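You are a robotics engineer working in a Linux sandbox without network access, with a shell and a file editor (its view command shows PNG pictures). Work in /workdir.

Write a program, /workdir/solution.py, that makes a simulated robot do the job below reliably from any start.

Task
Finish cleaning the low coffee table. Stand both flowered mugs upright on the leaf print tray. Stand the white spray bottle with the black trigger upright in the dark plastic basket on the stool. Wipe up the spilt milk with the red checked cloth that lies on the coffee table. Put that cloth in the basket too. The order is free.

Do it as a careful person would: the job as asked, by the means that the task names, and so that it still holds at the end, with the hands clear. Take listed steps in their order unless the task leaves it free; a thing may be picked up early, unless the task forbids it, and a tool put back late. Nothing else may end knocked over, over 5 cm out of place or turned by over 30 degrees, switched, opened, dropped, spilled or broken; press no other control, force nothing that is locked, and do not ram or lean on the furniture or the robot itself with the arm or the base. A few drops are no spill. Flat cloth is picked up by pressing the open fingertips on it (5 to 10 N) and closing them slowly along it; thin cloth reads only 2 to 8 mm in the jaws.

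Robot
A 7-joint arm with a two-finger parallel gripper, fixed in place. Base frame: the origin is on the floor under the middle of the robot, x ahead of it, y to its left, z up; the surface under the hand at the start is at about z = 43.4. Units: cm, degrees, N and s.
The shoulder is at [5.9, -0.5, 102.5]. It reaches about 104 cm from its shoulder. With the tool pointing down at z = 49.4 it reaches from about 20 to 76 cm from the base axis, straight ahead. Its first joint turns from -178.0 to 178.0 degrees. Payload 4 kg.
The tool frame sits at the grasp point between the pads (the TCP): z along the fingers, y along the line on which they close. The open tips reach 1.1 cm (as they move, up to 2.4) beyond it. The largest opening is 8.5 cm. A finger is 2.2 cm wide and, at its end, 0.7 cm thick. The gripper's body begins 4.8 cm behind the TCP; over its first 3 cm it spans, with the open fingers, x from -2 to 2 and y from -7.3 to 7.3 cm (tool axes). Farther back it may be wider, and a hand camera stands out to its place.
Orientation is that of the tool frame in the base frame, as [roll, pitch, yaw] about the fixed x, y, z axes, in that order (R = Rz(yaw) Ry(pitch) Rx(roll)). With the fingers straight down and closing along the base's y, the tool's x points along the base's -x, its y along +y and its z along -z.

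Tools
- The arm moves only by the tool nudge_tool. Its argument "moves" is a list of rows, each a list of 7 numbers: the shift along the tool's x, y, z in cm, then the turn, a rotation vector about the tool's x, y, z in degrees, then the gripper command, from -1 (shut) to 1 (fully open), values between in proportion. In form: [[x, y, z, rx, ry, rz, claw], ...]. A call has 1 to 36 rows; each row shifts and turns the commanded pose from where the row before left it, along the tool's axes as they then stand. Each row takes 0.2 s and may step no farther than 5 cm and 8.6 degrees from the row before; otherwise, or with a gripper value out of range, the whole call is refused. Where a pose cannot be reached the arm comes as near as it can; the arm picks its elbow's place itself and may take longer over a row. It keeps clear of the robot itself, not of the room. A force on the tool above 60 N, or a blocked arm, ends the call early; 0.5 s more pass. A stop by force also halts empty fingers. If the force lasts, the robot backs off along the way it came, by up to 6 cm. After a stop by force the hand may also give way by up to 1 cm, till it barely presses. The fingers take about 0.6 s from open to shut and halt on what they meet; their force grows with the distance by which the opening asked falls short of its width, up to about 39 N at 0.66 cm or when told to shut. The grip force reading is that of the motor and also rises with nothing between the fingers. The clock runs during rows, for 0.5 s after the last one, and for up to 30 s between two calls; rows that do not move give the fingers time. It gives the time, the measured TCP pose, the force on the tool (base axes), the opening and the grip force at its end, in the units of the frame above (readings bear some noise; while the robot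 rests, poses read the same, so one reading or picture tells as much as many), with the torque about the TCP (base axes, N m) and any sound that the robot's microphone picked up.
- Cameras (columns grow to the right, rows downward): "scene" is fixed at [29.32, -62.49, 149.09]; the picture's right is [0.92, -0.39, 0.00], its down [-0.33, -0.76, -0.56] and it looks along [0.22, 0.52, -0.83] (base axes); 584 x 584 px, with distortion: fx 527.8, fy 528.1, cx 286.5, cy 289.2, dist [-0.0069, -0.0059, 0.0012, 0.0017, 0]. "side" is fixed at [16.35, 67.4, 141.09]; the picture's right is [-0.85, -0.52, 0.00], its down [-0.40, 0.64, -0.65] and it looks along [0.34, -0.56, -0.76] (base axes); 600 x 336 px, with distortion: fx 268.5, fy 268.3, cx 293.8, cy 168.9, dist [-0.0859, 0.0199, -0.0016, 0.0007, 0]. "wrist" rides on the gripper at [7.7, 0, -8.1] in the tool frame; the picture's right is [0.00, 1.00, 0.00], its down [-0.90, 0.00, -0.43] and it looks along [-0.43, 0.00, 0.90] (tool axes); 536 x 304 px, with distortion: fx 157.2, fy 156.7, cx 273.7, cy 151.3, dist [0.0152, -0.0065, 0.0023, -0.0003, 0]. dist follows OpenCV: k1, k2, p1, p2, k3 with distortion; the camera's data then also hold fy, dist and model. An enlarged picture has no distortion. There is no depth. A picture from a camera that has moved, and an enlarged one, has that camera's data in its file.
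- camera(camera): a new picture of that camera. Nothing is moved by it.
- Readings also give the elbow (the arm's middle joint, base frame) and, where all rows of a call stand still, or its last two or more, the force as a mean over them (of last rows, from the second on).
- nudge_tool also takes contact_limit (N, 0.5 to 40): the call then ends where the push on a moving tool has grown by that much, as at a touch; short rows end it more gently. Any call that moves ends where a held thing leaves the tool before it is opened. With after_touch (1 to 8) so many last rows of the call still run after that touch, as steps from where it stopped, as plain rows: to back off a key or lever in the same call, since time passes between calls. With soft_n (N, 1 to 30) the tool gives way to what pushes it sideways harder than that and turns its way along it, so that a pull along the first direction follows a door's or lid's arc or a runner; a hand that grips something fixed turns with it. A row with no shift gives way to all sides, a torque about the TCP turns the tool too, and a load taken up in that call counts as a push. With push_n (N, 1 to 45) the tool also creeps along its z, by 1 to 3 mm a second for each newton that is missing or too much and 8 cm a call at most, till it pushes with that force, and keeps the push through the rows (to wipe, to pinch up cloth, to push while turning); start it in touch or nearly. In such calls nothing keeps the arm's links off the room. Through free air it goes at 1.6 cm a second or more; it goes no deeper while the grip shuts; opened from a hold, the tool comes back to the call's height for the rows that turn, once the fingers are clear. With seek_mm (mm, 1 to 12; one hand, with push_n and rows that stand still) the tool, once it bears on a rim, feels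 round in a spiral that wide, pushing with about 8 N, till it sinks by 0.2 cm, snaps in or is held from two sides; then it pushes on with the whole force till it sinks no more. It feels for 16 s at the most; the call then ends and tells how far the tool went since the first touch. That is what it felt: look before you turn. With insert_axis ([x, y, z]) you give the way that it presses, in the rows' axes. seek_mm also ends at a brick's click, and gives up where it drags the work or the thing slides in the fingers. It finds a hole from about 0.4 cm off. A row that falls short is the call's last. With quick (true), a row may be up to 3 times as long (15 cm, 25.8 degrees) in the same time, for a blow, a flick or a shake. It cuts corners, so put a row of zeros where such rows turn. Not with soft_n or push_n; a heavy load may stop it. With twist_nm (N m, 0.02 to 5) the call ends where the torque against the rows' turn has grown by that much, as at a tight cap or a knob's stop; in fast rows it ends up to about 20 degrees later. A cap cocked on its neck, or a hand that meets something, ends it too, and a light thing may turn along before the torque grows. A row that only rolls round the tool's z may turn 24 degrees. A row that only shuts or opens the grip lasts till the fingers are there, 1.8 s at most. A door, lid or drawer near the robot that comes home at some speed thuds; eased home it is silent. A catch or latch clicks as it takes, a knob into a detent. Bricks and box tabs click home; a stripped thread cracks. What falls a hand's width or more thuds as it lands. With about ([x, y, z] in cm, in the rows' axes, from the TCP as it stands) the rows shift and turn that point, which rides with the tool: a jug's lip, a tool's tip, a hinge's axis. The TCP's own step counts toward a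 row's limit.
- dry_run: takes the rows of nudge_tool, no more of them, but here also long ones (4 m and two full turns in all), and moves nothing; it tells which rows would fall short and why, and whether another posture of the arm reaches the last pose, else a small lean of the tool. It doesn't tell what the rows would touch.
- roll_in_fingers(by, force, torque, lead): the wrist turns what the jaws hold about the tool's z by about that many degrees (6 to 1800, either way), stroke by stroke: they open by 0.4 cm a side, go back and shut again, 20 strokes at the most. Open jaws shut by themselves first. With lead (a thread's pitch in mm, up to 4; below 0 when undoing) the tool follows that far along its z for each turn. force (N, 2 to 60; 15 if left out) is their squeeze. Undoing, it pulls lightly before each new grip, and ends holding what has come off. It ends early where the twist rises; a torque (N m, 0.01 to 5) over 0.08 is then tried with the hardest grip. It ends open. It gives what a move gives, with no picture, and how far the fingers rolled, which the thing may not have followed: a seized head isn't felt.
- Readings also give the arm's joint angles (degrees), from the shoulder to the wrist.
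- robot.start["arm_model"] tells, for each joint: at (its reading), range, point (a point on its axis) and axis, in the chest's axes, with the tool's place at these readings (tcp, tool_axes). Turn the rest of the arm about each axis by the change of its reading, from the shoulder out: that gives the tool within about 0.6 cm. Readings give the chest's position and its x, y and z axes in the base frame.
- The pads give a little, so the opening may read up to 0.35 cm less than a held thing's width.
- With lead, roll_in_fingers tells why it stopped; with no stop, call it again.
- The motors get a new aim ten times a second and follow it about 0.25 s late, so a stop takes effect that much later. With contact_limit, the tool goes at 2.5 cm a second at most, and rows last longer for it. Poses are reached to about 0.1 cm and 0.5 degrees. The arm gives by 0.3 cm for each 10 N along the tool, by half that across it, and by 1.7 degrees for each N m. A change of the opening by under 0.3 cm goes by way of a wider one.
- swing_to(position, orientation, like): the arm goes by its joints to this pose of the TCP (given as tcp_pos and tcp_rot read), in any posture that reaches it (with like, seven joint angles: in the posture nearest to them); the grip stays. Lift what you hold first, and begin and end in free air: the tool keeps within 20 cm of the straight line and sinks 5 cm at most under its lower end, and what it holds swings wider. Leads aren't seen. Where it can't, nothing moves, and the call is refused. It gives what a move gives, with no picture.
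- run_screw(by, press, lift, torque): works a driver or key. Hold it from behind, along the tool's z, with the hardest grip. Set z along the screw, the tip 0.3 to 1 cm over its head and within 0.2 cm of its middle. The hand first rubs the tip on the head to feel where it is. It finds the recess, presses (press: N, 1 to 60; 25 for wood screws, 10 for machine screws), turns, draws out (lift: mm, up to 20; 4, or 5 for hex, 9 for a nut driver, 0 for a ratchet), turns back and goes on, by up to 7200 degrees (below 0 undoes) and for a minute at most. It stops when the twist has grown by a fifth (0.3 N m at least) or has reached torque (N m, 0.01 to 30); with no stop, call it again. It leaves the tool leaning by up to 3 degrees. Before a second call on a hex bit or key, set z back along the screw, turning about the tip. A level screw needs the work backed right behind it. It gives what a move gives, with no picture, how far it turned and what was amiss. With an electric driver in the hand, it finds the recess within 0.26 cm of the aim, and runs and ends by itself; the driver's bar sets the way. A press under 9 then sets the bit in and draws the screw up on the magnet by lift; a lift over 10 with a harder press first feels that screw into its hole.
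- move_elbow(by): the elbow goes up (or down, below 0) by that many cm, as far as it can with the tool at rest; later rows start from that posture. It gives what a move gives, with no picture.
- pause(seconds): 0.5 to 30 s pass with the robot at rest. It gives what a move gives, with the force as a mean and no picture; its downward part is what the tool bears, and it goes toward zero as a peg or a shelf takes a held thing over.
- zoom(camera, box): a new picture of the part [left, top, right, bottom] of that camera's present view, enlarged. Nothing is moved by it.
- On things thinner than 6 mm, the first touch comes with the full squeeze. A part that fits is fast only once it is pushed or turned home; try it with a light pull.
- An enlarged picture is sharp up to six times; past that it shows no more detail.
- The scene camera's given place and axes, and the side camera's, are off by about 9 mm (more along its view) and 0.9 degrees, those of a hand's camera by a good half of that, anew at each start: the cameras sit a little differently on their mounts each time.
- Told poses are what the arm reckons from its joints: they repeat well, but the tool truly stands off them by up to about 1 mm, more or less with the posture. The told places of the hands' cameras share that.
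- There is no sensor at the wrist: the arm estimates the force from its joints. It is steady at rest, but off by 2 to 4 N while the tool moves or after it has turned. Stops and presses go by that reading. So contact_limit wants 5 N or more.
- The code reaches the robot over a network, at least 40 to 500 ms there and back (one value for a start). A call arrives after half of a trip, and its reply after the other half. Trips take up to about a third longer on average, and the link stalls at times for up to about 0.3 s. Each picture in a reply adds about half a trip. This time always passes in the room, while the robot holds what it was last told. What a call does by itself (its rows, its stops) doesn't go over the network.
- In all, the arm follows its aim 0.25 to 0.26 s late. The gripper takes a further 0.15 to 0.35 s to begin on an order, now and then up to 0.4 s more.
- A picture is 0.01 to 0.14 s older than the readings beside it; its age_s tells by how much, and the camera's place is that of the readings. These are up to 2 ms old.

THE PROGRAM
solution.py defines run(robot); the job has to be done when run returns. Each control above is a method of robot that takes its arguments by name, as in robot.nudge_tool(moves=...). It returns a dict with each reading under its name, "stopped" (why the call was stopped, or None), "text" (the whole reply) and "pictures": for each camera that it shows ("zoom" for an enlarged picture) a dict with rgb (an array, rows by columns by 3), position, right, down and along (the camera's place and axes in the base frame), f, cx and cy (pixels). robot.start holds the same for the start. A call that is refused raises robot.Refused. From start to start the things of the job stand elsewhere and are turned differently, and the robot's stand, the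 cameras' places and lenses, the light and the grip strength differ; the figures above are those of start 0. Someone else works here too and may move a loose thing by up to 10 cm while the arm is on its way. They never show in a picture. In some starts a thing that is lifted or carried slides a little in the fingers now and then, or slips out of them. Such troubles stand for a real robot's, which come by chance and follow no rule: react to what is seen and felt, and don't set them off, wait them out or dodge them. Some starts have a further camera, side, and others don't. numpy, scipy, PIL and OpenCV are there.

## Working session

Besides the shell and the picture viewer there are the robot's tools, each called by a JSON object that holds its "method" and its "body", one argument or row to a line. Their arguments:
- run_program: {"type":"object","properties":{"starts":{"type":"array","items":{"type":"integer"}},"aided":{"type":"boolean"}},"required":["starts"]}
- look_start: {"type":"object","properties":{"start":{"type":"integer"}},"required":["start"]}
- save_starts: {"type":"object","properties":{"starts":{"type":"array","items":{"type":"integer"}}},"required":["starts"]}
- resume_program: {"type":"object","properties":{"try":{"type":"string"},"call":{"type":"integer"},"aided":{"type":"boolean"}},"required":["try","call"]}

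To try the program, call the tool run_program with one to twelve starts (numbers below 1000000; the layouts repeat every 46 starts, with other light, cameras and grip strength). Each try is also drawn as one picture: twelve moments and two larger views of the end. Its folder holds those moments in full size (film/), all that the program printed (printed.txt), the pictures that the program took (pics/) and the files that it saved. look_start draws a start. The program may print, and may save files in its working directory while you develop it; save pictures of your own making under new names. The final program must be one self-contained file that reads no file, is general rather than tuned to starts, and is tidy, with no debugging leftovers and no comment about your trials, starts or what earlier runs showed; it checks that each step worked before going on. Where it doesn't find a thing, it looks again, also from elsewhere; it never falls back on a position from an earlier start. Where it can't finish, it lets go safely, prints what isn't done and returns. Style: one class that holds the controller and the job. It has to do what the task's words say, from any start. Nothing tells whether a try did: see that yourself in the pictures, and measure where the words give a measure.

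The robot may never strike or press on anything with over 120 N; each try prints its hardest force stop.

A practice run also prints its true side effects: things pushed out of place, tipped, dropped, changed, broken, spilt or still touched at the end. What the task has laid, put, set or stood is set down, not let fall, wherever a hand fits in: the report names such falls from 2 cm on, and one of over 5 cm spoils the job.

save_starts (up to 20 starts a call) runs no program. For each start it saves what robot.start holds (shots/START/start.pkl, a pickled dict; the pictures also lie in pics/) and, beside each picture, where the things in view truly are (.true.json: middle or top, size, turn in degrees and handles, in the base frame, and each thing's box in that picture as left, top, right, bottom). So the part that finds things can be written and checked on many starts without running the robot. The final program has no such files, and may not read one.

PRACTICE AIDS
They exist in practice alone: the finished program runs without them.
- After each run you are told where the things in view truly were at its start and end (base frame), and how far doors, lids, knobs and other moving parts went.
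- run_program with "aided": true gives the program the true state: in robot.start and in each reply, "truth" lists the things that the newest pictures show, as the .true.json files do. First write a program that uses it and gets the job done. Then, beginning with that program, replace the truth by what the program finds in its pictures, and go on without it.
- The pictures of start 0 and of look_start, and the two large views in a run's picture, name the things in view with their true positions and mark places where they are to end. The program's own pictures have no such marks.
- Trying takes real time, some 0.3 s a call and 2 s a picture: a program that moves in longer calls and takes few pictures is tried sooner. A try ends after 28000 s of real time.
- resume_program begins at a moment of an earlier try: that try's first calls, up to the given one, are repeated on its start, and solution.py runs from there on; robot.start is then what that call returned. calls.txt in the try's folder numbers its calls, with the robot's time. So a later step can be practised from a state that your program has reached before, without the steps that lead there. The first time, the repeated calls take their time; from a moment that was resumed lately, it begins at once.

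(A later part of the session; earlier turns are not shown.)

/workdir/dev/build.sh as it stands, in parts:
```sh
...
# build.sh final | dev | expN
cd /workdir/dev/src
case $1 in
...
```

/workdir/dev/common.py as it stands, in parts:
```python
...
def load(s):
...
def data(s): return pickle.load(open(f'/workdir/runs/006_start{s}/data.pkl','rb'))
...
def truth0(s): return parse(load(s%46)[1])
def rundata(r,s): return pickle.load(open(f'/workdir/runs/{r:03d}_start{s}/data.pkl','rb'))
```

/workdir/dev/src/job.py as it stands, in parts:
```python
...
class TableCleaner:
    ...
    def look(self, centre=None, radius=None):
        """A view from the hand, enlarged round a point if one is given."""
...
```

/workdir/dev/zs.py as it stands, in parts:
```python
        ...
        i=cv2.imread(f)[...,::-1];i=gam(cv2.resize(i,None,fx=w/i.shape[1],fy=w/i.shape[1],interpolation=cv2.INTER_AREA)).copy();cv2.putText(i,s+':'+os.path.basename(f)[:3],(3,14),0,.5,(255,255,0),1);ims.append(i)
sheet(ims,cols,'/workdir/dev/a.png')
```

```bash
cd /workdir; cat > dev/lg.py <<'E'
import sys,re
# lg.py RUN START lo hi [width]
r,s,lo,hi=sys.argv[1:5];w=int(sys.argv[5]) if len(sys.argv)>5 else 210
n=0
for l in open(f'/workdir/runs/{int(r):03d}_start{s}/log.txt'):
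    m=re.match(r'(\d+) ',l)
    if m:n=int(m[1])
    if int(lo)<=n<=int(hi):
        if 'dry_run' in l and 'none' in l.lower()[-30:]: continue
        l=re.sub(r'work/|attempt/|/follow/send|/look(?=/look)|/go\b','',l.rstrip())
        l=l.replace(', ',' ')
        print(l[:w])
E
python3 dev/lg.py 18 1 0 85
```

```text
1 __init__/__init__/look camera {'camera': 'wrist'}
   # truth mug(68.2 -15.8 43.4 y-119 t0) tra(34.0 -20.8 43.4 y-87 t0) mug(76.8 3.9 43.4 y-157 t0) bot(26.2 20.0 43.4 y270 t0) bas(47.8 50.1 43.4 y182 t0) clo(52.8 15.2 43.4 y0 t0) bas(47.8 50.1 45.0 y182 t0) tr
2 survey/swing_out 0  t 7.7 [55.17 -24.62 92.02] [-179.8 -15.0 -26.7] F [4.3 0.4 5.6] w 8.51 0.0 j [-27 29 -1 94 0 42 0]
3 survey/sweep/travel 13  t 10.9 [14.58 -54.34 91.95] [-179.7 -14.8 -80.9] F [4.6 -0.3 5.9] w 8.51 0.2 j [-72 30 15 94 -12 43 10]
4 survey/sweep/look camera {'camera': 'wrist'}
   # truth mug(68.2 -15.8 43.4 y-119 t0) tra(34.0 -20.8 43.4 y-87 t0) mug(76.8 3.9 43.4 y-157 t0) bot(26.2 20.0 43.4 y270 t0) bas(47.8 50.1 43.4 y182 t0) clo(52.8 15.2 43.4 y0 t0) bas(47.8 50.1 45.0 y182 t0)
5 survey/sweep/travel 8  t 13.5 [38.39 -44.48 91.89] [179.9 -14.9 -54.0] F [3.5 0.4 5.9] w 8.51 0.0 j [-48 30 8 94 -6 42 5]
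6 survey/sweep/look camera {'camera': 'wrist'}
   # truth mug(68.2 -15.8 43.4 y-119 t0) tra(34.0 -20.8 43.4 y-87 t0) mug(76.8 3.9 43.4 y-157 t0) bot(26.2 20.0 43.4 y270 t0) bas(47.8 50.1 43.4 y182 t0) clo(52.8 15.2 43.4 y0 t0) bas(47.8 50.1 45.0 y182 t0)
7 survey/sweep/travel 8  t 15.8 [55.07 -24.95 91.96] [179.7 -14.9 -26.8] F [3.7 -1.8 7.6] w 8.51 0.0 j [-26 30 2 94 -1 42 1]
8 survey/sweep/look camera {'camera': 'wrist'}
   # truth mug(68.2 -15.8 43.4 y-119 t0) tra(34.0 -20.8 43.4 y-87 t0) mug(76.8 3.9 43.4 y-157 t0) bot(26.2 20.0 43.4 y270 t0) bas(47.8 50.1 43.4 y182 t0) clo(52.8 15.2 43.4 y0 t0) bas(47.8 50.1 45.0 y182 t0)
9 survey/sweep/travel 8  t 18.2 [61.0 0.04 91.92] [179.7 -14.7 0.2] F [4.4 -1.1 6.5] w 8.51 0.0 j [-3 30 -5 93 5 42 -4]
10 survey/sweep/look camera {'camera': 'wrist'}
   # truth mug(68.2 -15.8 43.4 y-119 t0) tra(34.0 -20.8 43.4 y-87 t0) mug(76.8 3.9 43.4 y-157 t0) bot(26.2 20.0 43.4 y270 t0) bas(47.8 50.1 43.4 y182 t0) clo(52.8 15.2 43.4 y0 t0) bas(47.8 50.1 45.0 y182 t0)
11 survey/sweep/travel 8  t 20.6 [55.05 24.97 91.9] [179.8 -14.8 27.0] F [5.0 -0.6 7.0] w 8.51 0.0 j [19 30 -12 93 10 42 -8]
12 survey/sweep/look camera {'camera': 'wrist'}
   # truth mug(68.2 -15.8 43.4 y-119 t0) tra(34.0 -20.8 43.4 y-87 t0) mug(76.8 3.9 43.4 y-157 t0) bot(26.2 20.0 43.4 y270 t0) bas(47.8 50.1 43.4 y182 t0) clo(52.8 15.2 43.4 y0 t0) bas(47.8 50.1 45.0 y182 t0)
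13 survey/sweep/travel 8  t 22.9 [38.35 44.59 91.85] [179.6 -14.9 54.3] F [3.7 -1.0 6.2] w 8.51 0.1 j [41 31 -20 93 16 43 -13]
14 survey/sweep/look camera {'camera': 'wrist'}
   # truth mug(68.2 -15.8 43.4 y-119 t0) tra(34.0 -20.8 43.4 y-87 t0) mug(76.8 3.9 43.4 y-157 t0) bot(26.2 20.0 43.4 y270 t0) bas(47.8 50.1 43.4 y182 t0) clo(52.8 15.2 43.4 y0 t0) bas(47.8 50.1 45.0 y182 t0)
15 survey/sweep/travel 8  t 25.3 [14.61 54.31 91.81] [179.9 -14.7 81.0] F [4.2 -0.6 4.3] w 8.51 0.0 j [64 32 -26 93 21 44 -17]
16 survey/sweep/look camera {'camera': 'wrist'}
   # truth mug(68.2 -15.8 43.4 y-119 t0) tra(34.0 -20.8 43.4 y-87 t0) mug(76.8 3.9 43.4 y-157 t0) bot(26.2 20.0 43.4 y270 t0) bas(47.8 50.1 43.4 y182 t0) clo(52.8 15.2 43.4 y0 t0) bas(47.8 50.1 45.0 y182 t0)
17 survey/<genexpr>/calibrate/calibrate/travel 27  t 32.2 [68.5 -9.04 72.55] [179.9 -10.0 -93.7] F [2.5 2.3 4.8] w 8.51 0.0 j [6 64 21 63 -11 55 -83]
18 survey/<genexpr>/calibrate/calibrate/look zoom {'camera': 'wrist' 'box': [220 45 329 158]}
   # truth mug(68.2 -15.8 43.4 y-119 t0) tra(34.0 -20.8 43.4 y-87 t0) mug(76.8 3.9 43.4 y-157 t0) bot(26.2 20.0 43.4 y270 t0) bas(47.8 50.1 43.4 y182 t0) clo(52.8 15.2 43.4 y0 t0) bas(47.8 50.1 45.0 y182 t0)
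19 survey/<genexpr>/calibrate/calibrate/travel 14  t 35.8 [62.06 -13.68 72.61] [179.9 -10.0 -13.5] F [4.6 -0.2 7.0] w 8.51 0.1 j [-18 53 -6 90 11 28 -9]
20 survey/<genexpr>/calibrate/calibrate/look zoom {'camera': 'wrist' 'box': [221 48 328 158]}
   # truth mug(68.2 -15.8 43.4 y-119 t0) tra(34.0 -20.8 43.4 y-87 t0) mug(76.8 3.9 43.4 y-157 t0) bot(26.2 20.0 43.4 y270 t0) bas(47.8 50.1 43.4 y182 t0) clo(52.8 15.2 43.4 y0 t0) bas(47.8 50.1 45.0 y182 t0) tr
21 survey/<genexpr>/calibrate/calibrate/travel 14  t 39.3 [65.53 -20.8 72.59] [179.8 -10.2 66.4] F [2.9 1.4 6.3] w 8.51 0.1 j [-40 69 -38 62 30 58 73]
22 survey/<genexpr>/calibrate/calibrate/look zoom {'camera': 'wrist' 'box': [218 47 326 159]}
   # truth mug(68.2 -15.8 43.4 y-119 t0) tra(34.0 -20.8 43.4 y-87 t0) mug(76.8 3.9 43.4 y-157 t0) bot(26.2 20.0 43.4 y270 t0) bas(47.8 50.1 43.4 y182 t0) clo(52.8 15.2 43.4 y0 t0) bas(47.8 50.1 45.0 y182 t0) tr
   # CAL True [ 0.55 -0.41 -0.03] [1.03 1.03 1.01]
23 survey/inspect/hover/best_of/best_of/can_follow dry_run {} every row is in reach
   # best 0.6 of 0.6 [71.1  4.2 72.1  3.7 16.   0. ]
24 survey/inspect/hover/travel 11  t 42.5 [71.03 4.31 72.04] [-180.0 -16.2 4.0] F [4.8 -1.3 7.1] w 8.51 0.0 j [-2 58 -10 80 17 27 -13]
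25 survey/inspect/look zoom {'camera': 'wrist' 'box': [201 45 347 193]}
   # truth mug(68.2 -15.8 43.4 y-119 t0) tra(34.0 -20.8 43.4 y-87 t0) mug(76.8 3.9 43.4 y-157 t0) bot(26.2 20.0 43.4 y270 t0) bas(47.8 50.1 43.4 y182 t0) clo(52.8 15.2 43.4 y0 t0) bas(47.8 50.1 45.0 y182 t0)
   # SEE mug True [76.7  3.8] 204 moved 0.9 score 0.93 sup 1.00 g 0.01  ERR 0.10 1
26 survey/inspect/hover/best_of/best_of/can_follow dry_run {} every row is in reach
   # best 0.6 of 0.6 [ 62.9 -14.   72.1 -13.8  16.    0. ]
27 survey/inspect/hover/travel 7  t 45.0 [63.06 -13.89 72.01] [-179.9 -15.9 -13.4] F [4.5 -0.1 8.3] w 8.51 0.0 j [-18 53 -6 95 15 17 -12]
28 survey/inspect/look zoom {'camera': 'wrist' 'box': [203 47 347 192]}
   # truth mug(68.2 -15.8 43.4 y-119 t0) tra(34.0 -20.8 43.4 y-87 t0) mug(76.8 3.9 43.4 y-157 t0) bot(26.2 20.0 43.4 y270 t0) bas(47.8 50.1 43.4 y182 t0) clo(52.8 15.2 43.4 y0 t0) bas(47.8 50.1 45.0 y182 t0) tr
   # SEE mug True [ 68.2 -16. ] 240 moved 0.8 score 0.77 sup 0.89 g 0.01  ERR 0.19 -1
29 survey/inspect/hover/best_of/best_of/can_follow dry_run {} every row is in reach
   # best 2.3 of 2.3 [ 28.  -15.1  81.9 -34.6   0.    0. ]
30 survey/inspect/hover/travel 10  t 48.6 [28.06 -15.16 81.79] [-180.0 -0.2 -34.6] F [5.7 -0.9 5.8] w 8.51 0.2 j [-42 21 -9 137 9 22 -9]
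31 survey/inspect/look zoom {'camera': 'wrist' 'box': [163 0 383 168]}
   # truth mug(68.2 -15.8 43.4 y-119 t0) tra(34.0 -20.8 43.4 y-87 t0) mug(76.8 3.9 43.4 y-157 t0) bot(26.2 20.0 43.4 y270 t0) bas(47.8 50.1 43.4 y182 t0) clo(52.8 15.2 43.4 y0 t0) bas(47.8 50.1 45.0 y182 t0) tr
   # SEE tray True [ 34.  -20.8] 92 moved 1.3 score 0.61 sup 0.89 g -0.04  ERR 0.04 -1
32 survey/inspect/hover/best_of/best_of/can_follow dry_run {} every row is in reach
   # best 6.1 of 6.1 [ 27.2  14.6  80.9 107.1   8.    0. ]
33 survey/inspect/hover/travel 22  t 54.8 [27.24 14.53 80.75] [179.8 -7.8 107.4] F [1.6 -0.2 4.6] w 8.51 0.0 j [-10 30 -46 140 42 21 36]
34 survey/inspect/look zoom {'camera': 'wrist' 'box': [210 27 336 158]}
   # truth mug(68.2 -15.8 43.4 y-119 t0) tra(34.0 -20.8 43.4 y-87 t0) mug(76.8 3.9 43.4 y-157 t0) bot(26.2 20.0 43.4 y270 t0) bas(47.8 50.1 43.4 y182 t0) clo(52.8 15.2 43.4 y0 t0) bas(47.8 50.1 45.0 y182 t0)
   # SEE bottle False [25.3 20.8] 0 moved 0.0 score 0.96 sup 0.00 g 0.00  ERR 1.20 90
35 survey/inspect/hover/best_of/best_of/can_follow dry_run {} every row is in reach
   # best 0.6 of 0.6 [ 34.5 -16.4  80.9 -29.9   8.    0. ]
36 survey/inspect/hover/travel 22  t 60.2 [34.61 -16.36 80.77] [179.9 -8.3 -29.5] F [5.0 0.1 6.1] w 8.51 0.0 j [-34 25 -5 135 10 13 -10]
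37 survey/inspect/look zoom {'camera': 'wrist' 'box': [211 28 336 161]}
   # truth mug(68.2 -15.8 43.4 y-119 t0) tra(34.0 -20.8 43.4 y-87 t0) mug(76.8 3.9 43.4 y-157 t0) bot(26.2 20.0 43.4 y270 t0) bas(47.8 50.1 43.4 y182 t0) clo(52.8 15.2 43.4 y0 t0) bas(47.8 50.1 45.0 y182 t0) tr
   # SEE bottle False [ 40.1 -19.6] 0 moved 0.0 score 0.52 sup 0.00 g 0.00  ERR 41.97 90
38 survey/inspect/hover/best_of/best_of/can_follow dry_run {} every row is in reach
   # best 2.6 of 2.6 [ 30.2  -9.9  81.9 -22.2   0.    0. ]
39 survey/inspect/hover/travel 4  t 62.0 [30.25 -9.93 81.78] [180.0 0.0 -21.9] F [5.3 0.7 5.4] w 8.51 0.0 j [-32 21 -11 138 11 22 -11]
40 survey/inspect/look zoom {'camera': 'wrist' 'box': [206 0 340 138]}
   # truth mug(68.2 -15.8 43.4 y-119 t0) tra(34.0 -20.8 43.4 y-87 t0) mug(76.8 3.9 43.4 y-157 t0) bot(26.2 20.0 43.4 y270 t0) bas(47.8 50.1 43.4 y182 t0) clo(52.8 15.2 43.4 y0 t0) bas(47.8 50.1 45.0 y182 t0) tr
   # SEE bottle False [ 37.3 -12.8] 0 moved 0.0 score 0.36 sup 0.00 g 0.00  ERR 34.63 90
41 survey/inspect/hover/best_of/best_of/can_follow dry_run {} every row is in reach
   # best 0.6 of 0.6 [44.2 46.4 80.1 50.5 16.   0. ]
42 survey/inspect/hover/travel 16  t 67.4 [44.0 46.52 79.96] [179.7 -15.9 50.8] F [3.9 -0.5 5.5] w 8.51 0.0 j [40 47 -19 90 28 31 -22]
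43 survey/inspect/look zoom {'camera': 'wrist' 'box': [166 0 385 223]}
   # truth mug(68.2 -15.8 43.4 y-119 t0) tra(34.0 -20.8 43.4 y-87 t0) mug(76.8 3.9 43.4 y-157 t0) bot(26.2 20.0 43.4 y270 t0) bas(47.8 50.1 43.4 y182 t0) clo(52.8 15.2 43.4 y0 t0) bas(47.8 50.1 45.0 y182 t0)
   # SEE basket True [47.7 50.9] 1 moved 0.6 score 0.79 sup 0.67 g 0.11  ERR 0.85 -1
44 survey/sweep/travel 13  t 72.1 [15.42 61.17 91.89] [179.9 -15.0 126.3] F [1.1 0.5 3.1] w 8.51 0.1 j [52 50 -50 71 31 61 28]
45 survey/sweep/look camera {'camera': 'wrist'}
   # truth mug(68.2 -15.8 43.4 y-119 t0) tra(34.0 -20.8 43.4 y-87 t0) mug(76.8 3.9 43.4 y-157 t0) bot(26.2 20.0 43.4 y270 t0) bas(47.8 50.1 43.4 y182 t0) clo(52.8 15.2 43.4 y0 t0) bas(47.8 50.1 45.0 y182 t0)
46 survey/sweep/travel 9  t 74.7 [42.18 50.13 91.91] [-179.7 -15.3 99.3] F [0.6 2.3 3.5] w 8.51 0.0 j [26 49 -47 71 27 60 31]
47 survey/sweep/look camera {'camera': 'wrist'}
   # truth mug(68.2 -15.8 43.4 y-119 t0) tra(34.0 -20.8 43.4 y-87 t0) mug(76.8 3.9 43.4 y-157 t0) bot(26.2 20.0 43.4 y270 t0) bas(47.8 50.1 43.4 y182 t0) clo(52.8 15.2 43.4 y0 t0) bas(47.8 50.1 45.0 y182 t0)
48 survey/sweep/travel 9  t 77.3 [61.13 28.29 91.98] [-179.8 -15.3 72.4] F [3.9 -1.3 6.7] w 8.51 0.0 j [0 48 -43 71 23 60 33]
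49 survey/sweep/look camera {'camera': 'wrist'}
   # truth mug(68.2 -15.8 43.4 y-119 t0) tra(34.0 -20.8 43.4 y-87 t0) mug(76.8 3.9 43.4 y-157 t0) bot(26.2 20.0 43.4 y270 t0) bas(47.8 50.1 43.4 y182 t0) clo(52.8 15.2 43.4 y0 t0) bas(47.8 50.1 45.0 y182 t0)
50 survey/sweep/travel 9  t 80.6 [68.07 0.26 91.87] [-180.0 -15.0 45.2] F [3.1 -0.8 5.9] w 8.51 0.1 j [-24 47 -38 71 19 59 35]
51 survey/sweep/look camera {'camera': 'wrist'}
   # truth mug(68.2 -15.8 43.4 y-119 t0) tra(34.0 -20.8 43.4 y-87 t0) mug(76.8 3.9 43.4 y-157 t0) bot(26.2 20.0 43.4 y270 t0) bas(47.8 50.1 43.4 y182 t0) clo(52.8 15.2 43.4 y0 t0) bas(47.8 50.1 45.0 y182 t0)
52 survey/sweep/travel 9  t 83.2 [61.35 -27.95 91.93] [-179.7 -15.3 18.3] F [2.5 1.1 8.1] w 8.51 0.1 j [-50 46 -33 71 14 58 39]
53 survey/sweep/look camera {'camera': 'wrist'}
   # truth mug(68.2 -15.8 43.4 y-119 t0) tra(34.0 -20.8 43.4 y-87 t0) mug(76.8 3.9 43.4 y-157 t0) bot(26.2 20.0 43.4 y270 t0) bas(47.8 50.1 43.4 y182 t0) clo(52.8 15.2 43.4 y0 t0) bas(47.8 50.1 45.0 y182 t0)
54 survey/sweep/travel 9  t 85.7 [42.67 -50.05 91.98] [-179.8 -14.9 -8.8] F [3.8 0.4 6.7] w 8.51 0.0 j [-74 45 -28 71 10 58 41]
55 survey/sweep/look camera {'camera': 'wrist'}
   # truth mug(68.2 -15.8 43.4 y-119 t0) tra(34.0 -20.8 43.4 y-87 t0) mug(76.8 3.9 43.4 y-157 t0) bot(26.2 20.0 43.4 y270 t0) bas(47.8 50.1 43.4 y182 t0) clo(52.8 15.2 43.4 y0 t0) bas(47.8 50.1 45.0 y182 t0)
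56 survey/sweep/travel 9  t 88.3 [16.03 -61.13 91.87] [-179.8 -15.0 -35.9] F [4.6 -0.2 7.7] w 8.51 0.1 j [-98 44 -23 71 5 57 44]
57 survey/sweep/look camera {'camera': 'wrist'}
   # truth mug(68.2 -15.8 43.4 y-119 t0) tra(34.0 -20.8 43.4 y-87 t0) mug(76.8 3.9 43.4 y-157 t0) bot(26.2 20.0 43.4 y270 t0) bas(47.8 50.1 43.4 y182 t0) clo(52.8 15.2 43.4 y0 t0) bas(47.8 50.1 45.0 y182 t0)
58 survey/inspect/hover/best_of/best_of/can_follow dry_run {} every row is in reach
   # best 6.1 of 6.1 [ 28.   13.3  80.9 103.7   8.    0. ]
59 survey/inspect/hover/travel 24  t 95.3 [27.99 13.41 80.8] [179.8 -7.8 104.1] F [4.2 -0.6 4.0] w 8.51 0.0 j [-12 29 -44 140 39 20 39]
60 survey/inspect/look zoom {'camera': 'wrist' 'box': [210 29 336 158]}
   # truth mug(68.2 -15.8 43.4 y-119 t0) tra(34.0 -20.8 43.4 y-87 t0) mug(76.8 3.9 43.4 y-157 t0) bot(26.2 20.0 43.4 y270 t0) bas(47.8 50.1 43.4 y182 t0) clo(52.8 15.2 43.4 y0 t0) bas(47.8 50.1 45.0 y182 t0)
   # SEE bottle True [26.2 19.9] 270 moved 0.5 score 0.33 sup 0.78 g -0.02  ERR 0.09 0
61 locate_cloth/hover/best_of/best_of/can_follow dry_run {} every row is in reach
   # best 0.6 of 0.6 [47.4 14.3 80.1 19.  16.   0. ]
62 locate_cloth/hover/travel 14  t 99.2 [47.37 14.43 79.96] [180.0 -16.0 19.2] F [2.2 0.5 5.8] w 8.51 0.1 j [16 32 -4 124 14 9 -13]
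63 locate_cloth/look zoom {'camera': 'wrist' 'box': [183 23 367 209]}
   # truth mug(68.2 -15.8 43.4 y-119 t0) tra(34.0 -20.8 43.4 y-87 t0) mug(76.8 3.9 43.4 y-157 t0) bot(26.2 20.0 43.4 y270 t0) bas(47.8 50.1 43.4 y182 t0) clo(52.8 15.2 43.4 y0 t0) bas(47.8 50.1 45.0 y182 t0)
64 put_away/locate/<genexpr>/inspect/hover/best_of/best_of/can_follow dry_run {} every row is in reach
   # best 6.1 of 6.1 [ 27.8  13.7  80.9 104.7   8.    0. ]
65 put_away/locate/<genexpr>/inspect/hover/travel 14  t 103.0 [27.8 13.77 80.77] [179.8 -8.0 105.0] F [4.8 -0.4 5.2] w 8.51 0.1 j [-11 29 -44 140 39 20 39]
66 put_away/locate/<genexpr>/inspect/look zoom {'camera': 'wrist' 'box': [210 30 336 159]}
   # truth mug(68.2 -15.8 43.4 y-119 t0) tra(34.0 -20.8 43.4 y-87 t0) mug(76.8 3.9 43.4 y-157 t0) bot(26.2 20.0 43.4 y270 t0) bas(47.8 50.1 43.4 y182 t0) clo(52.8 15.2 43.4 y0 t0) bas(47.8 50.1 45.0 y182 t0)
   # SEE bottle True [26.2 19.9] 270 moved 0.0 score 0.34 sup 0.78 g -0.02  ERR 0.06 0
67 put_away/pick_up/best_of/best_of/can_follow dry_run {} every row is in reach
   # best 0.7 of 0.7 [26.2 19.9 63.8 90.   0.   0. ]
68 put_away/pick_up/travel 5  t 105.8 [26.22 19.96 70.7] [179.7 0.2 90.2] F [4.1 -0.3 3.4] w 5.02 0.0 j [46 43 2 138 42 -1 4]
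69 put_away/pick_up/look zoom {'camera': 'wrist' 'box': [231 81 315 163]}
   # truth mug(68.2 -15.8 43.4 y-119 t0) tra(34.0 -20.8 43.4 y-87 t0) mug(76.8 3.9 43.4 y-157 t0) bot(26.2 20.0 43.4 y270 t0) bas(47.8 50.1 43.4 y182 t0) clo(52.8 15.2 43.4 y0 t0) bas(47.8 50.1 45.0 y182 t0)
70 put_away/pick_up 3  t 107.1 [26.13 19.98 68.48] [179.8 0.3 90.3] F [1.6 1.4 6.8] w 5.02 0.0 j [50 48 6 138 41 -7 4]
71 put_away/pick_up/<genexpr> 10 {'contact_limit': 12} t 109.9 [26.15 20.02 63.64] [179.7 0.2 90.3] F [0.4 -1.1 0.6] w 5.02 0.0 j [54 58 12 136 38 -16 6]
72 put_away/pick_up/grip/send 7  t 113.1 [26.16 20.02 63.65] [179.7 0.2 90.3] F [1.3 -1.1 -0.5] w 2.09 16.9 j [54 58 12 136 38 -16 6] mean force: [1.54 -1.69 -0.29]
73 put_away/pick_up/grip/send 3  t 114.7 [26.17 20.02 63.65] [179.8 0.2 90.3] F [2.2 -0.7 -1.1] w 2.09 33.0 j [54 58 12 136 38 -16 6] mean force: [1.81 -1.13 -0.81]
74 put_away/set_down 5  t 116.5 [26.19 20.0 66.68] [179.7 0.2 90.3] F [-0.1 -0.8 -5.5] w 2.09 33.8 j [52 52 9 137 40 -11 5]
75 put_away/set_down/best_of/best_of/can_follow dry_run {} every row is in reach
   # best 0.0 of 0.0 [42.5 50.8 65.7 54.3  0.   0. ]
76 put_away/set_down/travel 18  t 121.0 [42.37 51.03 80.7] [180.0 0.0 54.5] F [1.8 -1.3 -3.4] w 2.09 33.6 j [47 57 -17 61 16 64 -9]
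77 put_away/set_down/look zoom {'camera': 'wrist' 'box': [183 0 411 190]}
   # truth mug(68.2 -15.8 43.4 y-119 t0) tra(34.0 -20.8 43.4 y-87 t0) mug(76.8 3.9 43.4 y-157 t0) bot(42.4 51.0 60.5 y234 t0) bas(47.8 50.1 43.4 y182 t0) clo(52.8 15.2 43.4 y0 t0) bas(47.8 50.1 45.0 y182 t0)
   # SEE basket True [51.1 49.6] 91 moved 3.6 score 0.42 sup 0.59 g 0.13 held ERR 3.34 89
78 put_away/set_down/best_of/best_of/can_follow dry_run {} every row is in reach
   # best 0.0 of 0.0 [51.2 44.4 65.7 44.5  0.   0. ]
79 put_away/set_down/travel 6  t 123.3 [51.16 44.51 80.77] [-179.9 0.1 44.8] F [3.2 0.4 -3.8] w 2.09 34.3 j [37 58 -17 59 16 65 -8]
80 put_away/set_down/look zoom {'camera': 'wrist' 'box': [136 0 371 186]}
   # truth mug(68.2 -15.8 43.4 y-119 t0) tra(34.0 -20.8 43.4 y-87 t0) mug(76.8 3.9 43.4 y-157 t0) bot(51.1 44.6 60.5 y225 t0) bas(47.8 50.1 43.4 y182 t0) clo(52.8 15.2 43.4 y0 t0) bas(47.8 50.1 45.0 y182 t0)
   # SEE basket True [48.1 51.2] 1 moved 3.3 score 0.53 sup 0.75 g -0.21 held ERR 1.12 -1
81 put_away/set_down/best_of/best_of/can_follow dry_run {} every row is in reach
   # best 0.0 of 0.0 [42.9 51.  65.7 54.1  0.   0. ]
82 put_away/set_down/travel 6  t 126.5 [42.86 51.07 80.68] [-180.0 0.1 54.3] F [1.8 1.0 -2.8] w 2.09 33.6 j [46 58 -18 60 17 64 -10]
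83 put_away/set_down/look zoom {'camera': 'wrist' 'box': [182 0 411 189]}
   # truth mug(68.2 -15.8 43.4 y-119 t0) tra(34.0 -20.8 43.4 y-87 t0) mug(76.8 3.9 43.4 y-157 t0) bot(42.8 51.1 60.4 y234 t0) bas(47.8 50.1 43.4 y182 t0) clo(52.8 15.2 43.4 y0 t0) bas(47.8 50.1 45.0 y182 t0)
   # SEE basket True [51.1 49.6] 91 moved 3.3 score 0.42 sup 0.62 g 0.14 held ERR 3.34 89
84 put_away/set_down/best_of/best_of/can_follow dry_run {} every row is in reach
   # best 0.0 of 0.0 [51.2 44.4 65.7 44.5  0.   0. ]
85 put_away/set_down/travel 6  t 129.7 [51.01 44.6 80.79] [-179.9 0.1 44.9] F [2.2 -0.5 -2.6] w 2.09 33.7 j [38 58 -16 59 15 65 -8]
```

```bash
cd /workdir; cat > dev/lg.py <<'E'
import sys,re
# lg.py RUN START lo hi [width] [t]
r,s,lo,hi=sys.argv[1:5];w=int(sys.argv[5]) if len(sys.argv)>5 else 200
n=0;last=''
for l in open(f'/workdir/runs/{int(r):03d}_start{s}/log.txt'):
    m=re.match(r'(\d+) ',l)
    if m:n=int(m[1])
    if int(lo)<=n<=int(hi):
        if 'every row is in reach' in l or 'sweep' in l: continue
        if '# truth' in l:
            if len(sys.argv)<7 or l==last: continue
            last=l
        if re.search(r'look (zoom|camera)',l): print(n,'look');continue
        l=re.sub(r'work/|attempt/|/follow/send|/look(?=/look)|/go\b|<genexpr>/|/send','',l.rstrip())
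        l=l.replace(', ',' ')
        l=re.sub(r'(\d\.\d)\d',r'\1',l) if m else l
        print(l[:w])
E
cat > dev/pv.py <<'E'
# pv.py RUN "start:n,start:n,..." [w cols]  -> a.png of pictures by call number
import sys,pickle,cv2,numpy as np
sys.path.insert(0,'/workdir/dev')
r=int(sys.argv[1]);w=int(sys.argv[3]) if len(sys.argv)>3 else 400;cols=int(sys.argv[4]) if len(sys.argv)>4 else 3
ims=[];C={}
for it in sys.argv[2].split(','):
    s,n=map(int,it.split(':'))
    if s not in C: C={s:pickle.load(open(f'/workdir/runs/{r:03d}_start{s}/data.pkl','rb'))}
    d=[d for d in C[s] if d['n']==n][0];im=d['pic']['rgb']
    im=(255*(im/255.)**0.75).astype(np.uint8)
    k=min(w/im.shape[1],w*0.8/im.shape[0]);im=cv2.resize(im,None,fx=k,fy=k,interpolation=cv2.INTER_AREA if k<1 else cv2.INTER_CUBIC)
    o=np.zeros((int(w*0.8)+1,w+1,3),np.uint8);o[:im.shape[0],:im.shape[1]]=im
    cv2.putText(o,it,(3,14),0,0.5,(255,255,0),1);ims.append(o)
h=max(np.nonzero(i.any((1,2)))[0].max() for i in ims)+2;ims=[i[:h] for i in ims]
while len(ims)%cols: ims.append(ims[0]*0)
cv2.imwrite('/workdir/dev/a.png',np.vstack([np.hstack(ims[i:i+cols]) for i in range(0,len(ims),cols)])[...,::-1])
E
for s in 1 4 12 22 5 9; do echo == $s; python3 dev/lg.py 18 $s 0 999 | awk '/ look$/{n=$1} /SEE/{print n,$0}' | awk '!( $5=="True" && $(NF-1)<0.35 && ($NF<4 && $NF>-4))' | head -14 | cut -c1-130; done
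```

```text
== 1
34    # SEE bottle False [25.3 20.8] 0 moved 0.0 score 0.96 sup 0.00 g 0.00  ERR 1.20 90
37    # SEE bottle False [ 40.1 -19.6] 0 moved 0.0 score 0.52 sup 0.00 g 0.00  ERR 41.97 90
40    # SEE bottle False [ 37.3 -12.8] 0 moved 0.0 score 0.36 sup 0.00 g 0.00  ERR 34.63 90
43    # SEE basket True [47.7 50.9] 1 moved 0.6 score 0.79 sup 0.67 g 0.11  ERR 0.85 -1
77    # SEE basket True [51.1 49.6] 91 moved 3.6 score 0.42 sup 0.59 g 0.13 held ERR 3.34 89
80    # SEE basket True [48.1 51.2] 1 moved 3.3 score 0.53 sup 0.75 g -0.21 held ERR 1.12 -1
83    # SEE basket True [51.1 49.6] 91 moved 3.3 score 0.42 sup 0.62 g 0.14 held ERR 3.34 89
86    # SEE basket True [48.2 51.2] 1 moved 3.3 score 0.53 sup 0.74 g -0.22 held ERR 1.17 -1
94    # SEE bottle False [26.2 19.9] 270 moved 0.0 score 0.34 sup 0.78 g -0.02  ERR 33.64 44
97    # SEE bottle False [26.2 19.9] 270 moved 0.0 score 0.34 sup 0.78 g -0.02  ERR 33.64 44
100    # SEE bottle False [26.2 19.9] 270 moved 0.0 score 0.34 sup 0.78 g -0.02  ERR 33.64 44
117    # SEE bottle False [ 39.7 -20.8] 270 moved 0.0 score 0.34 sup 0.78 g -0.02  ERR 65.16 44
120    # SEE bottle False [ 32.9 -31.6] 270 moved 0.0 score 0.34 sup 0.78 g -0.02  ERR 77.07 44
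123    # SEE bottle False [ 36.9 -13.6] 270 moved 0.0 score 0.34 sup 0.78 g -0.02  ERR 58.63 44
== 4
37    # SEE basket True [ 0.1 73. ] 139 moved 0.6 score 0.66 sup 0.81 g -0.32  ERR 0.49 1
54    # SEE basket False [ 0.1 73. ] 139 moved 0.0 score 0.66 sup 0.81 g -0.32 held ERR 0.49 1
123    # SEE mug False [75.1 20.3] 234 moved 0.0 score 0.91 sup 0.91 g 0.01  ERR 24.19 -48
126    # SEE mug False [75.1 20.3] 234 moved 0.0 score 0.91 sup 0.91 g 0.01  ERR 24.19 -48
129    # SEE mug False [75.1 20.3] 234 moved 0.0 score 0.91 sup 0.91 g 0.01  ERR 24.19 -48
146    # SEE mug False [60.9 39.5] 234 moved 0.0 score 0.91 sup 0.91 g 0.01  ERR 0.25 -48
171    # SEE mug False [60.7 39.7] 282 moved 0.0 score 0.87 sup 0.90 g 0.02  ERR 44.21 91
174    # SEE mug False [60.7 39.7] 282 moved 0.0 score 0.87 sup 0.90 g 0.02  ERR 44.21 91
177    # SEE mug False [60.7 39.7] 282 moved 0.0 score 0.87 sup 0.90 g 0.02  ERR 44.21 91
263    # SEE basket True [ 0.1 73. ] 138 moved 0.0 score 0.65 sup 0.83 g -0.33  ERR 0.48 0
== 12
102    # SEE mug False [41.3 31.6] 24 moved 0.0 score 0.91 sup 1.00 g 0.01  ERR 35.14 -89
105    # SEE mug False [41.3 31.6] 24 moved 0.0 score 0.91 sup 1.00 g 0.01  ERR 35.14 -89
108    # SEE mug False [41.3 31.6] 24 moved 0.0 score 0.91 sup 1.00 g 0.01  ERR 35.14 -89
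125    # SEE mug False [53.4 64.3] 24 moved 0.0 score 0.91 sup 1.00 g 0.01  ERR 0.28 -89
143    # SEE tray False [75.7 41.7] 99 moved 0.0 score 0.31 sup 0.88 g -0.05 held ERR 0.10 -1
162    # SEE tray False [75.7 41.7] 99 moved 0.0 score 0.31 sup 0.88 g -0.05 held ERR 0.10 -1
181    # SEE tray False [75.7 41.7] 99 moved 0.0 score 0.31 sup 0.88 g -0.05 held ERR 0.10 -1
200    # SEE tray False [75.7 41.7] 99 moved 0.0 score 0.31 sup 0.88 g -0.05 held ERR 0.10 -1
== 22
37    # SEE basket True [78.6 21.9] 65 moved 1.1 score 0.77 sup 0.47 g -0.02  ERR 0.38 -1
63    # SEE mug False [10.6 74.8] 210 moved 0.0 score 0.72 sup 0.93 g -0.00  ERR 29.30 178
66    # SEE mug False [10.6 74.8] 210 moved 0.0 score 0.72 sup 0.93 g -0.00  ERR 29.30 178
69    # SEE mug False [10.6 74.8] 210 moved 0.0 score 0.72 sup 0.93 g -0.00  ERR 29.30 178
88    # SEE mug False [10.6 74.8] 210 moved 0.0 score 0.72 sup 0.93 g -0.00  ERR 29.30 178
91    # SEE mug False [10.6 74.8] 210 moved 0.0 score 0.72 sup 0.93 g -0.00  ERR 29.30 178
94    # SEE mug False [10.6 74.8] 210 moved 0.0 score 0.72 sup 0.93 g -0.00  ERR 29.30 178
126    # SEE tray False [46.3 70. ] 121 moved 0.0 score 0.32 sup 1.00 g -0.03 held ERR 0.09 0
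146    # SEE tray False [46.3 70. ] 121 moved 0.0 score 0.32 sup 1.00 g -0.03 held ERR 0.09 0
165    # SEE tray False [46.3 70. ] 121 moved 0.0 score 0.32 sup 1.00 g -0.03 held ERR 0.09 0
184    # SEE tray False [46.3 70. ] 121 moved 0.0 score 0.32 sup 1.00 g -0.03 held ERR 0.09 0
316    # SEE bottle False [64.9 50.8] 135 moved 0.0 score 0.27 sup 0.72 g -0.03  ERR 35.89 -35
319    # SEE bottle False [64.9 50.8] 135 moved 0.0 score 0.27 sup 0.72 g -0.03  ERR 35.89 -35
322    # SEE bottle False [64.9 50.8] 135 moved 0.0 score 0.27 sup 0.72 g -0.03  ERR 35.89 -35
== 5
62    # SEE mug False [78.4 26.1] 308 moved 0.0 score 0.77 sup 0.85 g 0.01  ERR 29.15 -166
65    # SEE mug False [78.4 26.1] 308 moved 0.0 score 0.77 sup 0.85 g 0.01  ERR 29.15 -166
68    # SEE mug False [78.4 26.1] 308 moved 0.0 score 0.77 sup 0.85 g 0.01  ERR 29.15 -166
85    # SEE mug False [49.8 30.4] 308 moved 0.0 score 0.77 sup 0.85 g 0.01  ERR 0.49 -166
126    # SEE mug True [45.3 38.1] 120 moved 12.2 score 0.42 sup 0.47 g 0.04  ERR 35.83 -25
129    # SEE mug True [31.5 38.9] 116 moved 13.8 score 0.44 sup 0.48 g -0.03  ERR 42.32 -29
132    # SEE mug True [40.1 37.6] 286 moved 8.6 score 0.45 sup 0.50 g 0.05  ERR 37.15 141
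139    # SEE mug False [40.1 37.6] 286 moved 0.0 score 0.45 sup 0.50 g 0.05  ERR 37.15 141
142    # SEE mug True [30.5 41. ] 296 moved 10.1 score 0.43 sup 0.47 g -0.04  ERR 44.67 151
145    # SEE mug True [35.3 47.3] 252 moved 7.9 score 0.41 sup 0.55 g 0.05  ERR 47.89 107
148    # SEE mug False [35.3 47.3] 252 moved 0.0 score 0.41 sup 0.55 g 0.05  ERR 47.89 107
151    # SEE mug True [29.2 38.9] 296 moved 10.3 score 0.45 sup 0.54 g -0.03  ERR 43.67 151
154    # SEE mug True [39.5 37.7] 70 moved 10.4 score 0.41 sup 0.46 g 0.05  ERR 37.44 -75
157    # SEE mug False [39.5 37.7] 70 moved 0.0 score 0.41 sup 0.46 g 0.05  ERR 37.44 -75
== 9
37    # SEE basket True [ 62.3 -41. ] 2 moved 1.4 score 0.67 sup 0.76 g 0.01  ERR 0.93 1
69    # SEE basket True [ 65.5 -39. ] 92 moved 3.8 score 0.28 sup 0.61 g 0.08 held ERR 3.46 -89
83    # SEE bottle False [ 83.1 -10. ] 86 moved 0.0 score 0.39 sup 0.79 g 0.01  ERR 39.55 -56
86    # SEE bottle False [ 83.1 -10. ] 86 moved 0.0 score 0.39 sup 0.79 g 0.01  ERR 39.55 -56
89    # SEE bottle False [ 83.1 -10. ] 86 moved 0.0 score 0.39 sup 0.79 g 0.01  ERR 39.55 -56
106    # SEE bottle False [76.3 16.5] 86 moved 0.0 score 0.39 sup 0.79 g 0.01  ERR 59.79 -56
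109    # SEE bottle False [68.3 21.3] 86 moved 0.0 score 0.39 sup 0.79 g 0.01  ERR 62.52 -56
112    # SEE bottle False [38.3 -5.5] 86 moved 0.0 score 0.39 sup 0.79 g 0.01  ERR 39.79 -56
117    # SEE bottle False [38.3 -5.5] 86 moved 0.0 score 0.39 sup 0.79 g 0.01  ERR 39.79 -56
120    # SEE bottle False [38.3 -5.5] 86 moved 0.0 score 0.39 sup 0.79 g 0.01  ERR 39.79 -56
123    # SEE bottle False [38.3 -5.5] 86 moved 0.0 score 0.39 sup 0.79 g 0.01  ERR 39.79 -56
140    # SEE bottle False [76.3 16.5] 86 moved 0.0 score 0.39 sup 0.79 g 0.01  ERR 59.79 -56
143    # SEE bottle False [68.3 21.3] 86 moved 0.0 score 0.39 sup 0.79 g 0.01  ERR 62.52 -56
146    # SEE bottle False [38.3 -5.9] 86 moved 0.0 score 0.39 sup 0.79 g 0.01  ERR 39.44 -56
```

```bash
cd /workdir; python3 dev/pv.py 18 1:34,1:43,1:77,1:80,4:54,9:69,12:143,22:126,5:129 480 3
```

```text
(no output)
```

View /workdir/dev/a.png

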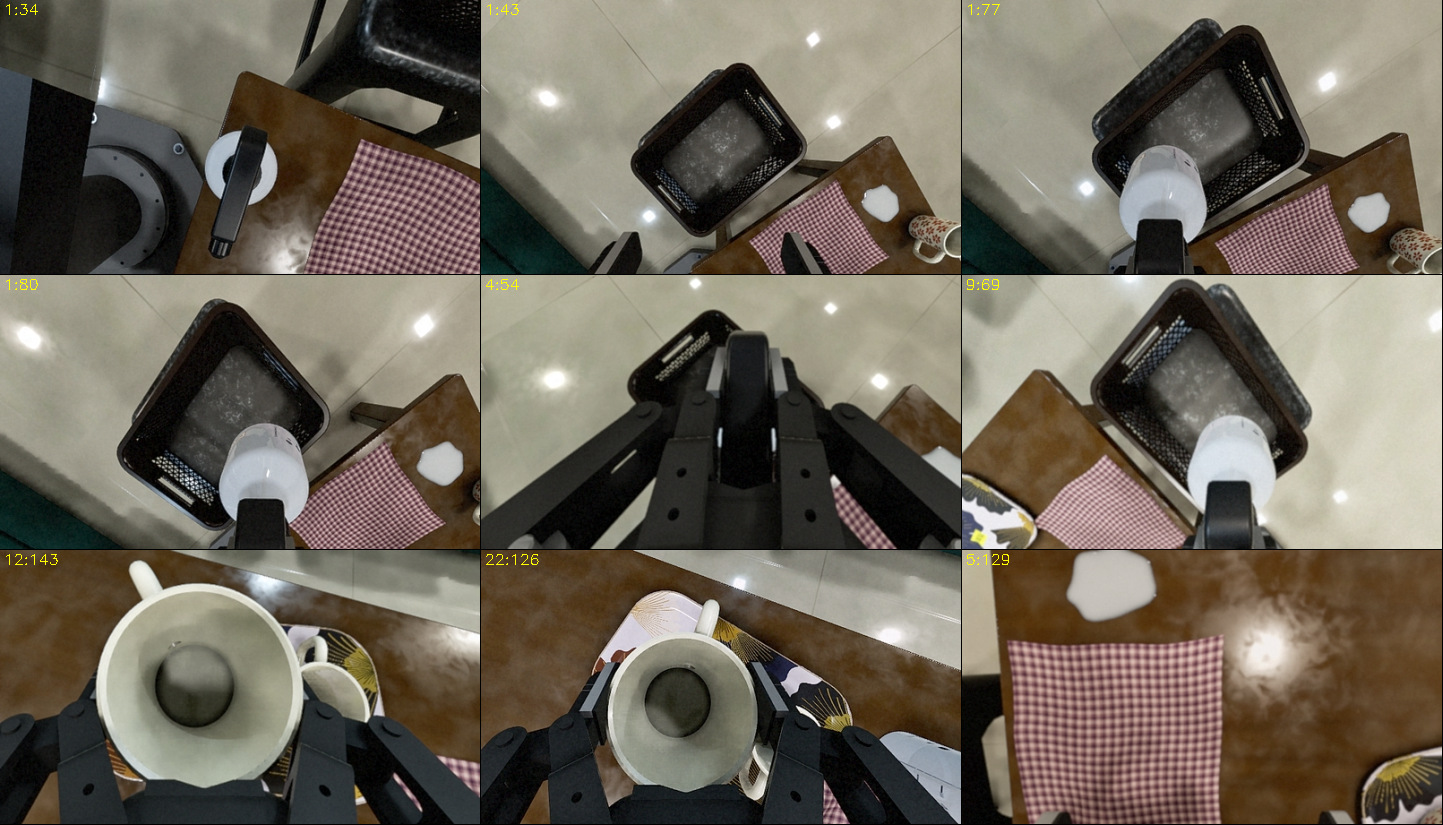

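```bash
cd /workdir; python3 dev/lg.py 18 4 43 72 190; echo; python3 dev/lg.py 18 12 43 54 190;  python3 dev/lg.py 18 12 76 84 250
```

```text
43 look
   # SEE bottle True [20.4 26.3] 314 moved 0.0 score 0.30 sup 0.77 g 0.00  ERR 0.11 -1
   # best 7.3 of 7.3 [ 20.4  26.3  63.8 134.   50.    0. ]
45 put_away/pick_up/travel 8  t 70.0 [20.4 26.2 70.7] [179.9 -50.3 134.2] F [1.6 0.4 0.6] w 4.9 0.0 j [-20 81 -49 125 30 20 95]
46 look
47 put_away/pick_up 3  t 71.3 [20.4 26.2 68.5] [-180.0 -50.3 134.2] F [-0.1 0.0 0.5] w 4.9 0.0 j [-19 84 -47 124 31 19 96]
48 put_away/pick_up/follow 10 {'contact_limit': 12} t 74.0 [20.4 26.3 63.7] [-180.0 -50.3 134.2] F [-0.5 0.3 0.3] w 4.9 0.1 j [-18 90 -43 120 34 17 98]
49 put_away/pick_up/grip 7  t 76.4 [20.4 26.2 63.7] [179.7 -50.1 134.5] F [1.0 0.3 -0.4] w 2.0 24.7 j [-18 89 -43 120 34 17 98] mean force: [1.6 0.7 -0.2]
50 put_away/pick_up/grip 3  t 77.6 [20.4 26.2 63.7] [179.6 -50.1 134.5] F [1.5 0.1 -0.4] w 2.0 38.1 j [-18 89 -43 120 34 17 98] mean force: [1.2 0.1 -0.2]
51 put_away/set_down 5  t 79.2 [20.4 26.2 66.7] [179.6 -50.1 134.5] F [1.1 0.5 -3.3] w 2.0 37.4 j [-18 85 -44 122 31 17 98]
   # best 0.0 of 0.0 [ 4.  69.5 65.7 91.7 50.   0. ]
53 put_away/set_down/travel 23  t 84.5 [4.0 69.4 80.9] [179.6 -50.2 92.0] F [0.0 0.1 -4.1] w 2.0 37.8 j [64 61 -44 104 -37 -38 62]
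54 look
   # SEE basket False [ 0.1 73. ] 139 moved 0.0 score 0.66 sup 0.81 g -0.32 held ERR 0.49 1
55 let_go 27  t 91.0 [20.3 26.3 67.2] [-179.6 -50.0 133.6] F [1.0 2.2 -2.9] w 2.0 38.1 j [-18 85 -45 123 32 18 96]
56 let_go/touch_down/touch_down 17 {'contact_limit': 6} t 95.0 [20.2 26.3 63.8] [-179.6 -50.0 133.6] F [-0.1 -2.9 -3.5] w 2.0 37.8 j [-18 89 -42 120 34 16 97] stopped in row 17: the force on
   # TOUCH bottle 0.0
57 let_go/release/peek zoom {'camera': 'scene' 'box': [121 191 293 363]}
58 let_go/release/release/grip 6  t 97.7 [20.3 26.3 63.8] [-179.6 -50.0 133.6] F [0.5 -2.8 -2.4] w 4.9 0.0 j [-18 89 -43 120 34 17 97] mean force: [0.0 -2.8 -1.9]
59 let_go/release/release 8  t 100.0 [20.3 26.2 71.7] [-179.6 -50.0 133.7] F [-0.8 -3.0 -2.2] w 4.9 0.1 j [-20 80 -50 126 30 20 93]
   # best 7.2 of 7.2 [ 25.4  22.3  80.9 141.4   8.    0. ]
61 put_away/locate/inspect/hover/travel 8  t 102.4 [25.4 22.2 80.8] [179.6 -8.2 141.6] F [-1.2 -2.3 -1.5] w 8.5 0.0 j [9 32 -42 131 29 27 69]
62 look
   # SEE bottle True [20.1 26.3] 313 moved 0.2 score 0.30 sup 0.80 g 0.01  ERR 0.12 -1
63 put_away/pick_up/best_of/best_of/can_follow dry_run {} would fall short: row 25 26 27 28 29 30 (row 25: the arm would meet the robot's body; short by 0.5 cm and 7.0 degrees; another postu
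64 put_away/pick_up/best_of/best_of/can_follow dry_run {} would fall short: row 8 (row 8: the arm would meet the robot's body; short by 0.9 cm and 1.0 degrees; another posture of the arm rea
65 put_away/pick_up/best_of/best_of/can_follow dry_run {} would fall short: row 24 25 26 27 28 29 30 31 (row 24: the arm would meet the robot's body; short by 0.3 cm and 4.0 degrees; another
   # best 9.7 of 8.3 [ 20.1  26.3  63.8 133.   70.    0. ]
67 put_away/pick_up/travel 11  t 106.3 [20.1 26.2 70.7] [179.4 -70.4 133.7] F [0.4 -3.0 -1.1] w 5.0 0.1 j [-33 101 -53 114 24 39 110]
68 look
69 put_away/pick_up 3  t 107.6 [20.1 26.2 68.5] [179.5 -70.3 133.7] F [0.1 -2.7 -1.8] w 5.0 0.1 j [-33 103 -52 112 26 39 112]
70 put_away/pick_up/follow 10 {'contact_limit': 12} t 110.6 [20.2 26.2 64.3] [179.6 -70.0 133.5] F [-0.8 -1.3 1.5] w 5.0 0.0 j [-32 107 -49 107 27 40 115] stopped in row 10: the force on the
71 put_away/pick_up/follow 2 {'contact_limit': 12} t 111.9 [20.2 26.2 64.3] [179.3 -69.6 133.8] F [-0.7 0.0 0.2] w 5.0 0.0 j [-32 107 -49 107 28 40 114] stopped in row 2: the force on the to
72 let_go/grip 5  t 113.7 [20.1 26.2 64.3] [180.0 -69.9 133.2] F [0.7 0.2 3.4] w 7.0 0.0 j [-32 107 -49 107 28 40 114] mean force: [0.7 0.0 3.0]

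43 look
   # SEE bottle True [85.8  5. ] 89 moved 0.0 score 0.38 sup 0.84 g -0.01  ERR 0.04 -1
   # best 10.6 of 10.6 [ 85.8   5.   63.8 -91.    0.   16. ]
45 put_away/pick_up/travel 16  t 67.1 [85.9 5.1 70.8] [-164.0 0.2 -90.7] F [-1.9 -3.1 2.3] w 5.0 0.1 j [1 81 -17 26 20 58 -100]
46 look
47 put_away/pick_up 3  t 68.5 [85.9 5.2 68.6] [-164.0 0.1 -90.7] F [-2.4 -2.4 1.7] w 5.0 0.1 j [1 83 -16 25 20 57 -100]
48 put_away/pick_up/follow 10 {'contact_limit': 12} t 71.1 [85.9 5.2 63.7] [-164.0 0.1 -90.6] F [0.2 -0.9 -0.5] w 5.0 0.0 j [2 88 -16 22 20 55 -100]
49 put_away/pick_up/grip 7  t 74.3 [85.6 5.2 64.0] [-165.0 0.1 -90.6] F [-0.8 -0.5 2.8] w 2.8 29.3 j [2 89 -16 20 19 57 -99] mean force: [0.0 -0.8 1.2]
50 put_away/pick_up/grip 3  t 75.5 [85.6 5.2 64.0] [-165.0 0.1 -90.6] F [-0.7 -0.5 2.9] w 2.8 29.1 j [2 89 -16 20 19 57 -99] mean force: [-0.7 -0.4 2.8]
51 let_go/grip 5  t 77.8 [85.9 5.2 63.9] [-163.9 0.0 -90.6] F [1.5 0.4 -1.0] w 4.8 0.1 j [2 88 -16 22 20 54 -100] mean force: [0.8 -0.1 0.3]
52 let_go 7  t 79.8 [85.7 5.2 73.8] [-164.0 0.0 -90.6] F [1.1 -0.9 -0.4] w 4.8 0.1 j [1 78 -15 28 18 60 -100]
   # best 0.6 of 0.6 [79.3  4.6 80.9  3.6  8.   0. ]
54 put_away/locate/inspect/hover/travel 16  t 83.8 [79.3 4.5 80.6] [179.6 -9.0 3.3] F [-0.2 -1.3 1.6] w 8.5 0.0 j [-4 68 -29 39 30 68 -11]
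76 let_go 8  t 123.9 [87.1 4.9 73.5] [-161.7 0.2 -91.2] F [-0.1 -0.6 -0.4] w 4.9 0.0 j [2 79 -11 26 14 57 -99]
   # best 0.6 of 0.6 [82.   4.7 80.1  3.5 16.   0. ]
78 put_away/locate/inspect/hover/travel 16  t 127.8 [81.8 4.7 79.4] [180.0 -16.5 3.4] F [0.0 -0.9 0.5] w 8.5 0.0 j [-4 67 -25 46 28 54 -12]
79 let_go/grip 5  t 129.4 [81.8 4.7 79.4] [-179.9 -16.5 3.3] F [-0.4 -0.8 0.9] w 8.5 0.1 j [-4 67 -24 46 28 54 -12] mean force: [-0.3 -0.9 1.0]
80 let_go 3  t 130.6 [81.8 4.7 79.5] [-179.9 -16.5 3.3] F [-0.2 -0.9 0.9] w 8.5 0.1 j [-4 67 -24 46 28 54 -12] mean force: [-0.3 -0.9 1.0]
   # best 0.6 of 0.6 [36.5 27.3 72.9 41.8  8.   0. ]
82 put_away/locate/inspect/hover/travel 14  t 134.3 [36.5 27.1 72.8] [179.7 -8.2 42.1] F [0.3 -1.3 1.9] w 8.5 0.1 j [35 43 -9 122 41 10 -40]
83 look
   # SEE mug True [41.3 31.6] 24 moved 0.0 score 0.91 sup 1.00 g 0.01  ERR 0.14 1
   # best 2.4 of 2.4 [41.3 31.6 49.1 39.  25.   0. ]
```

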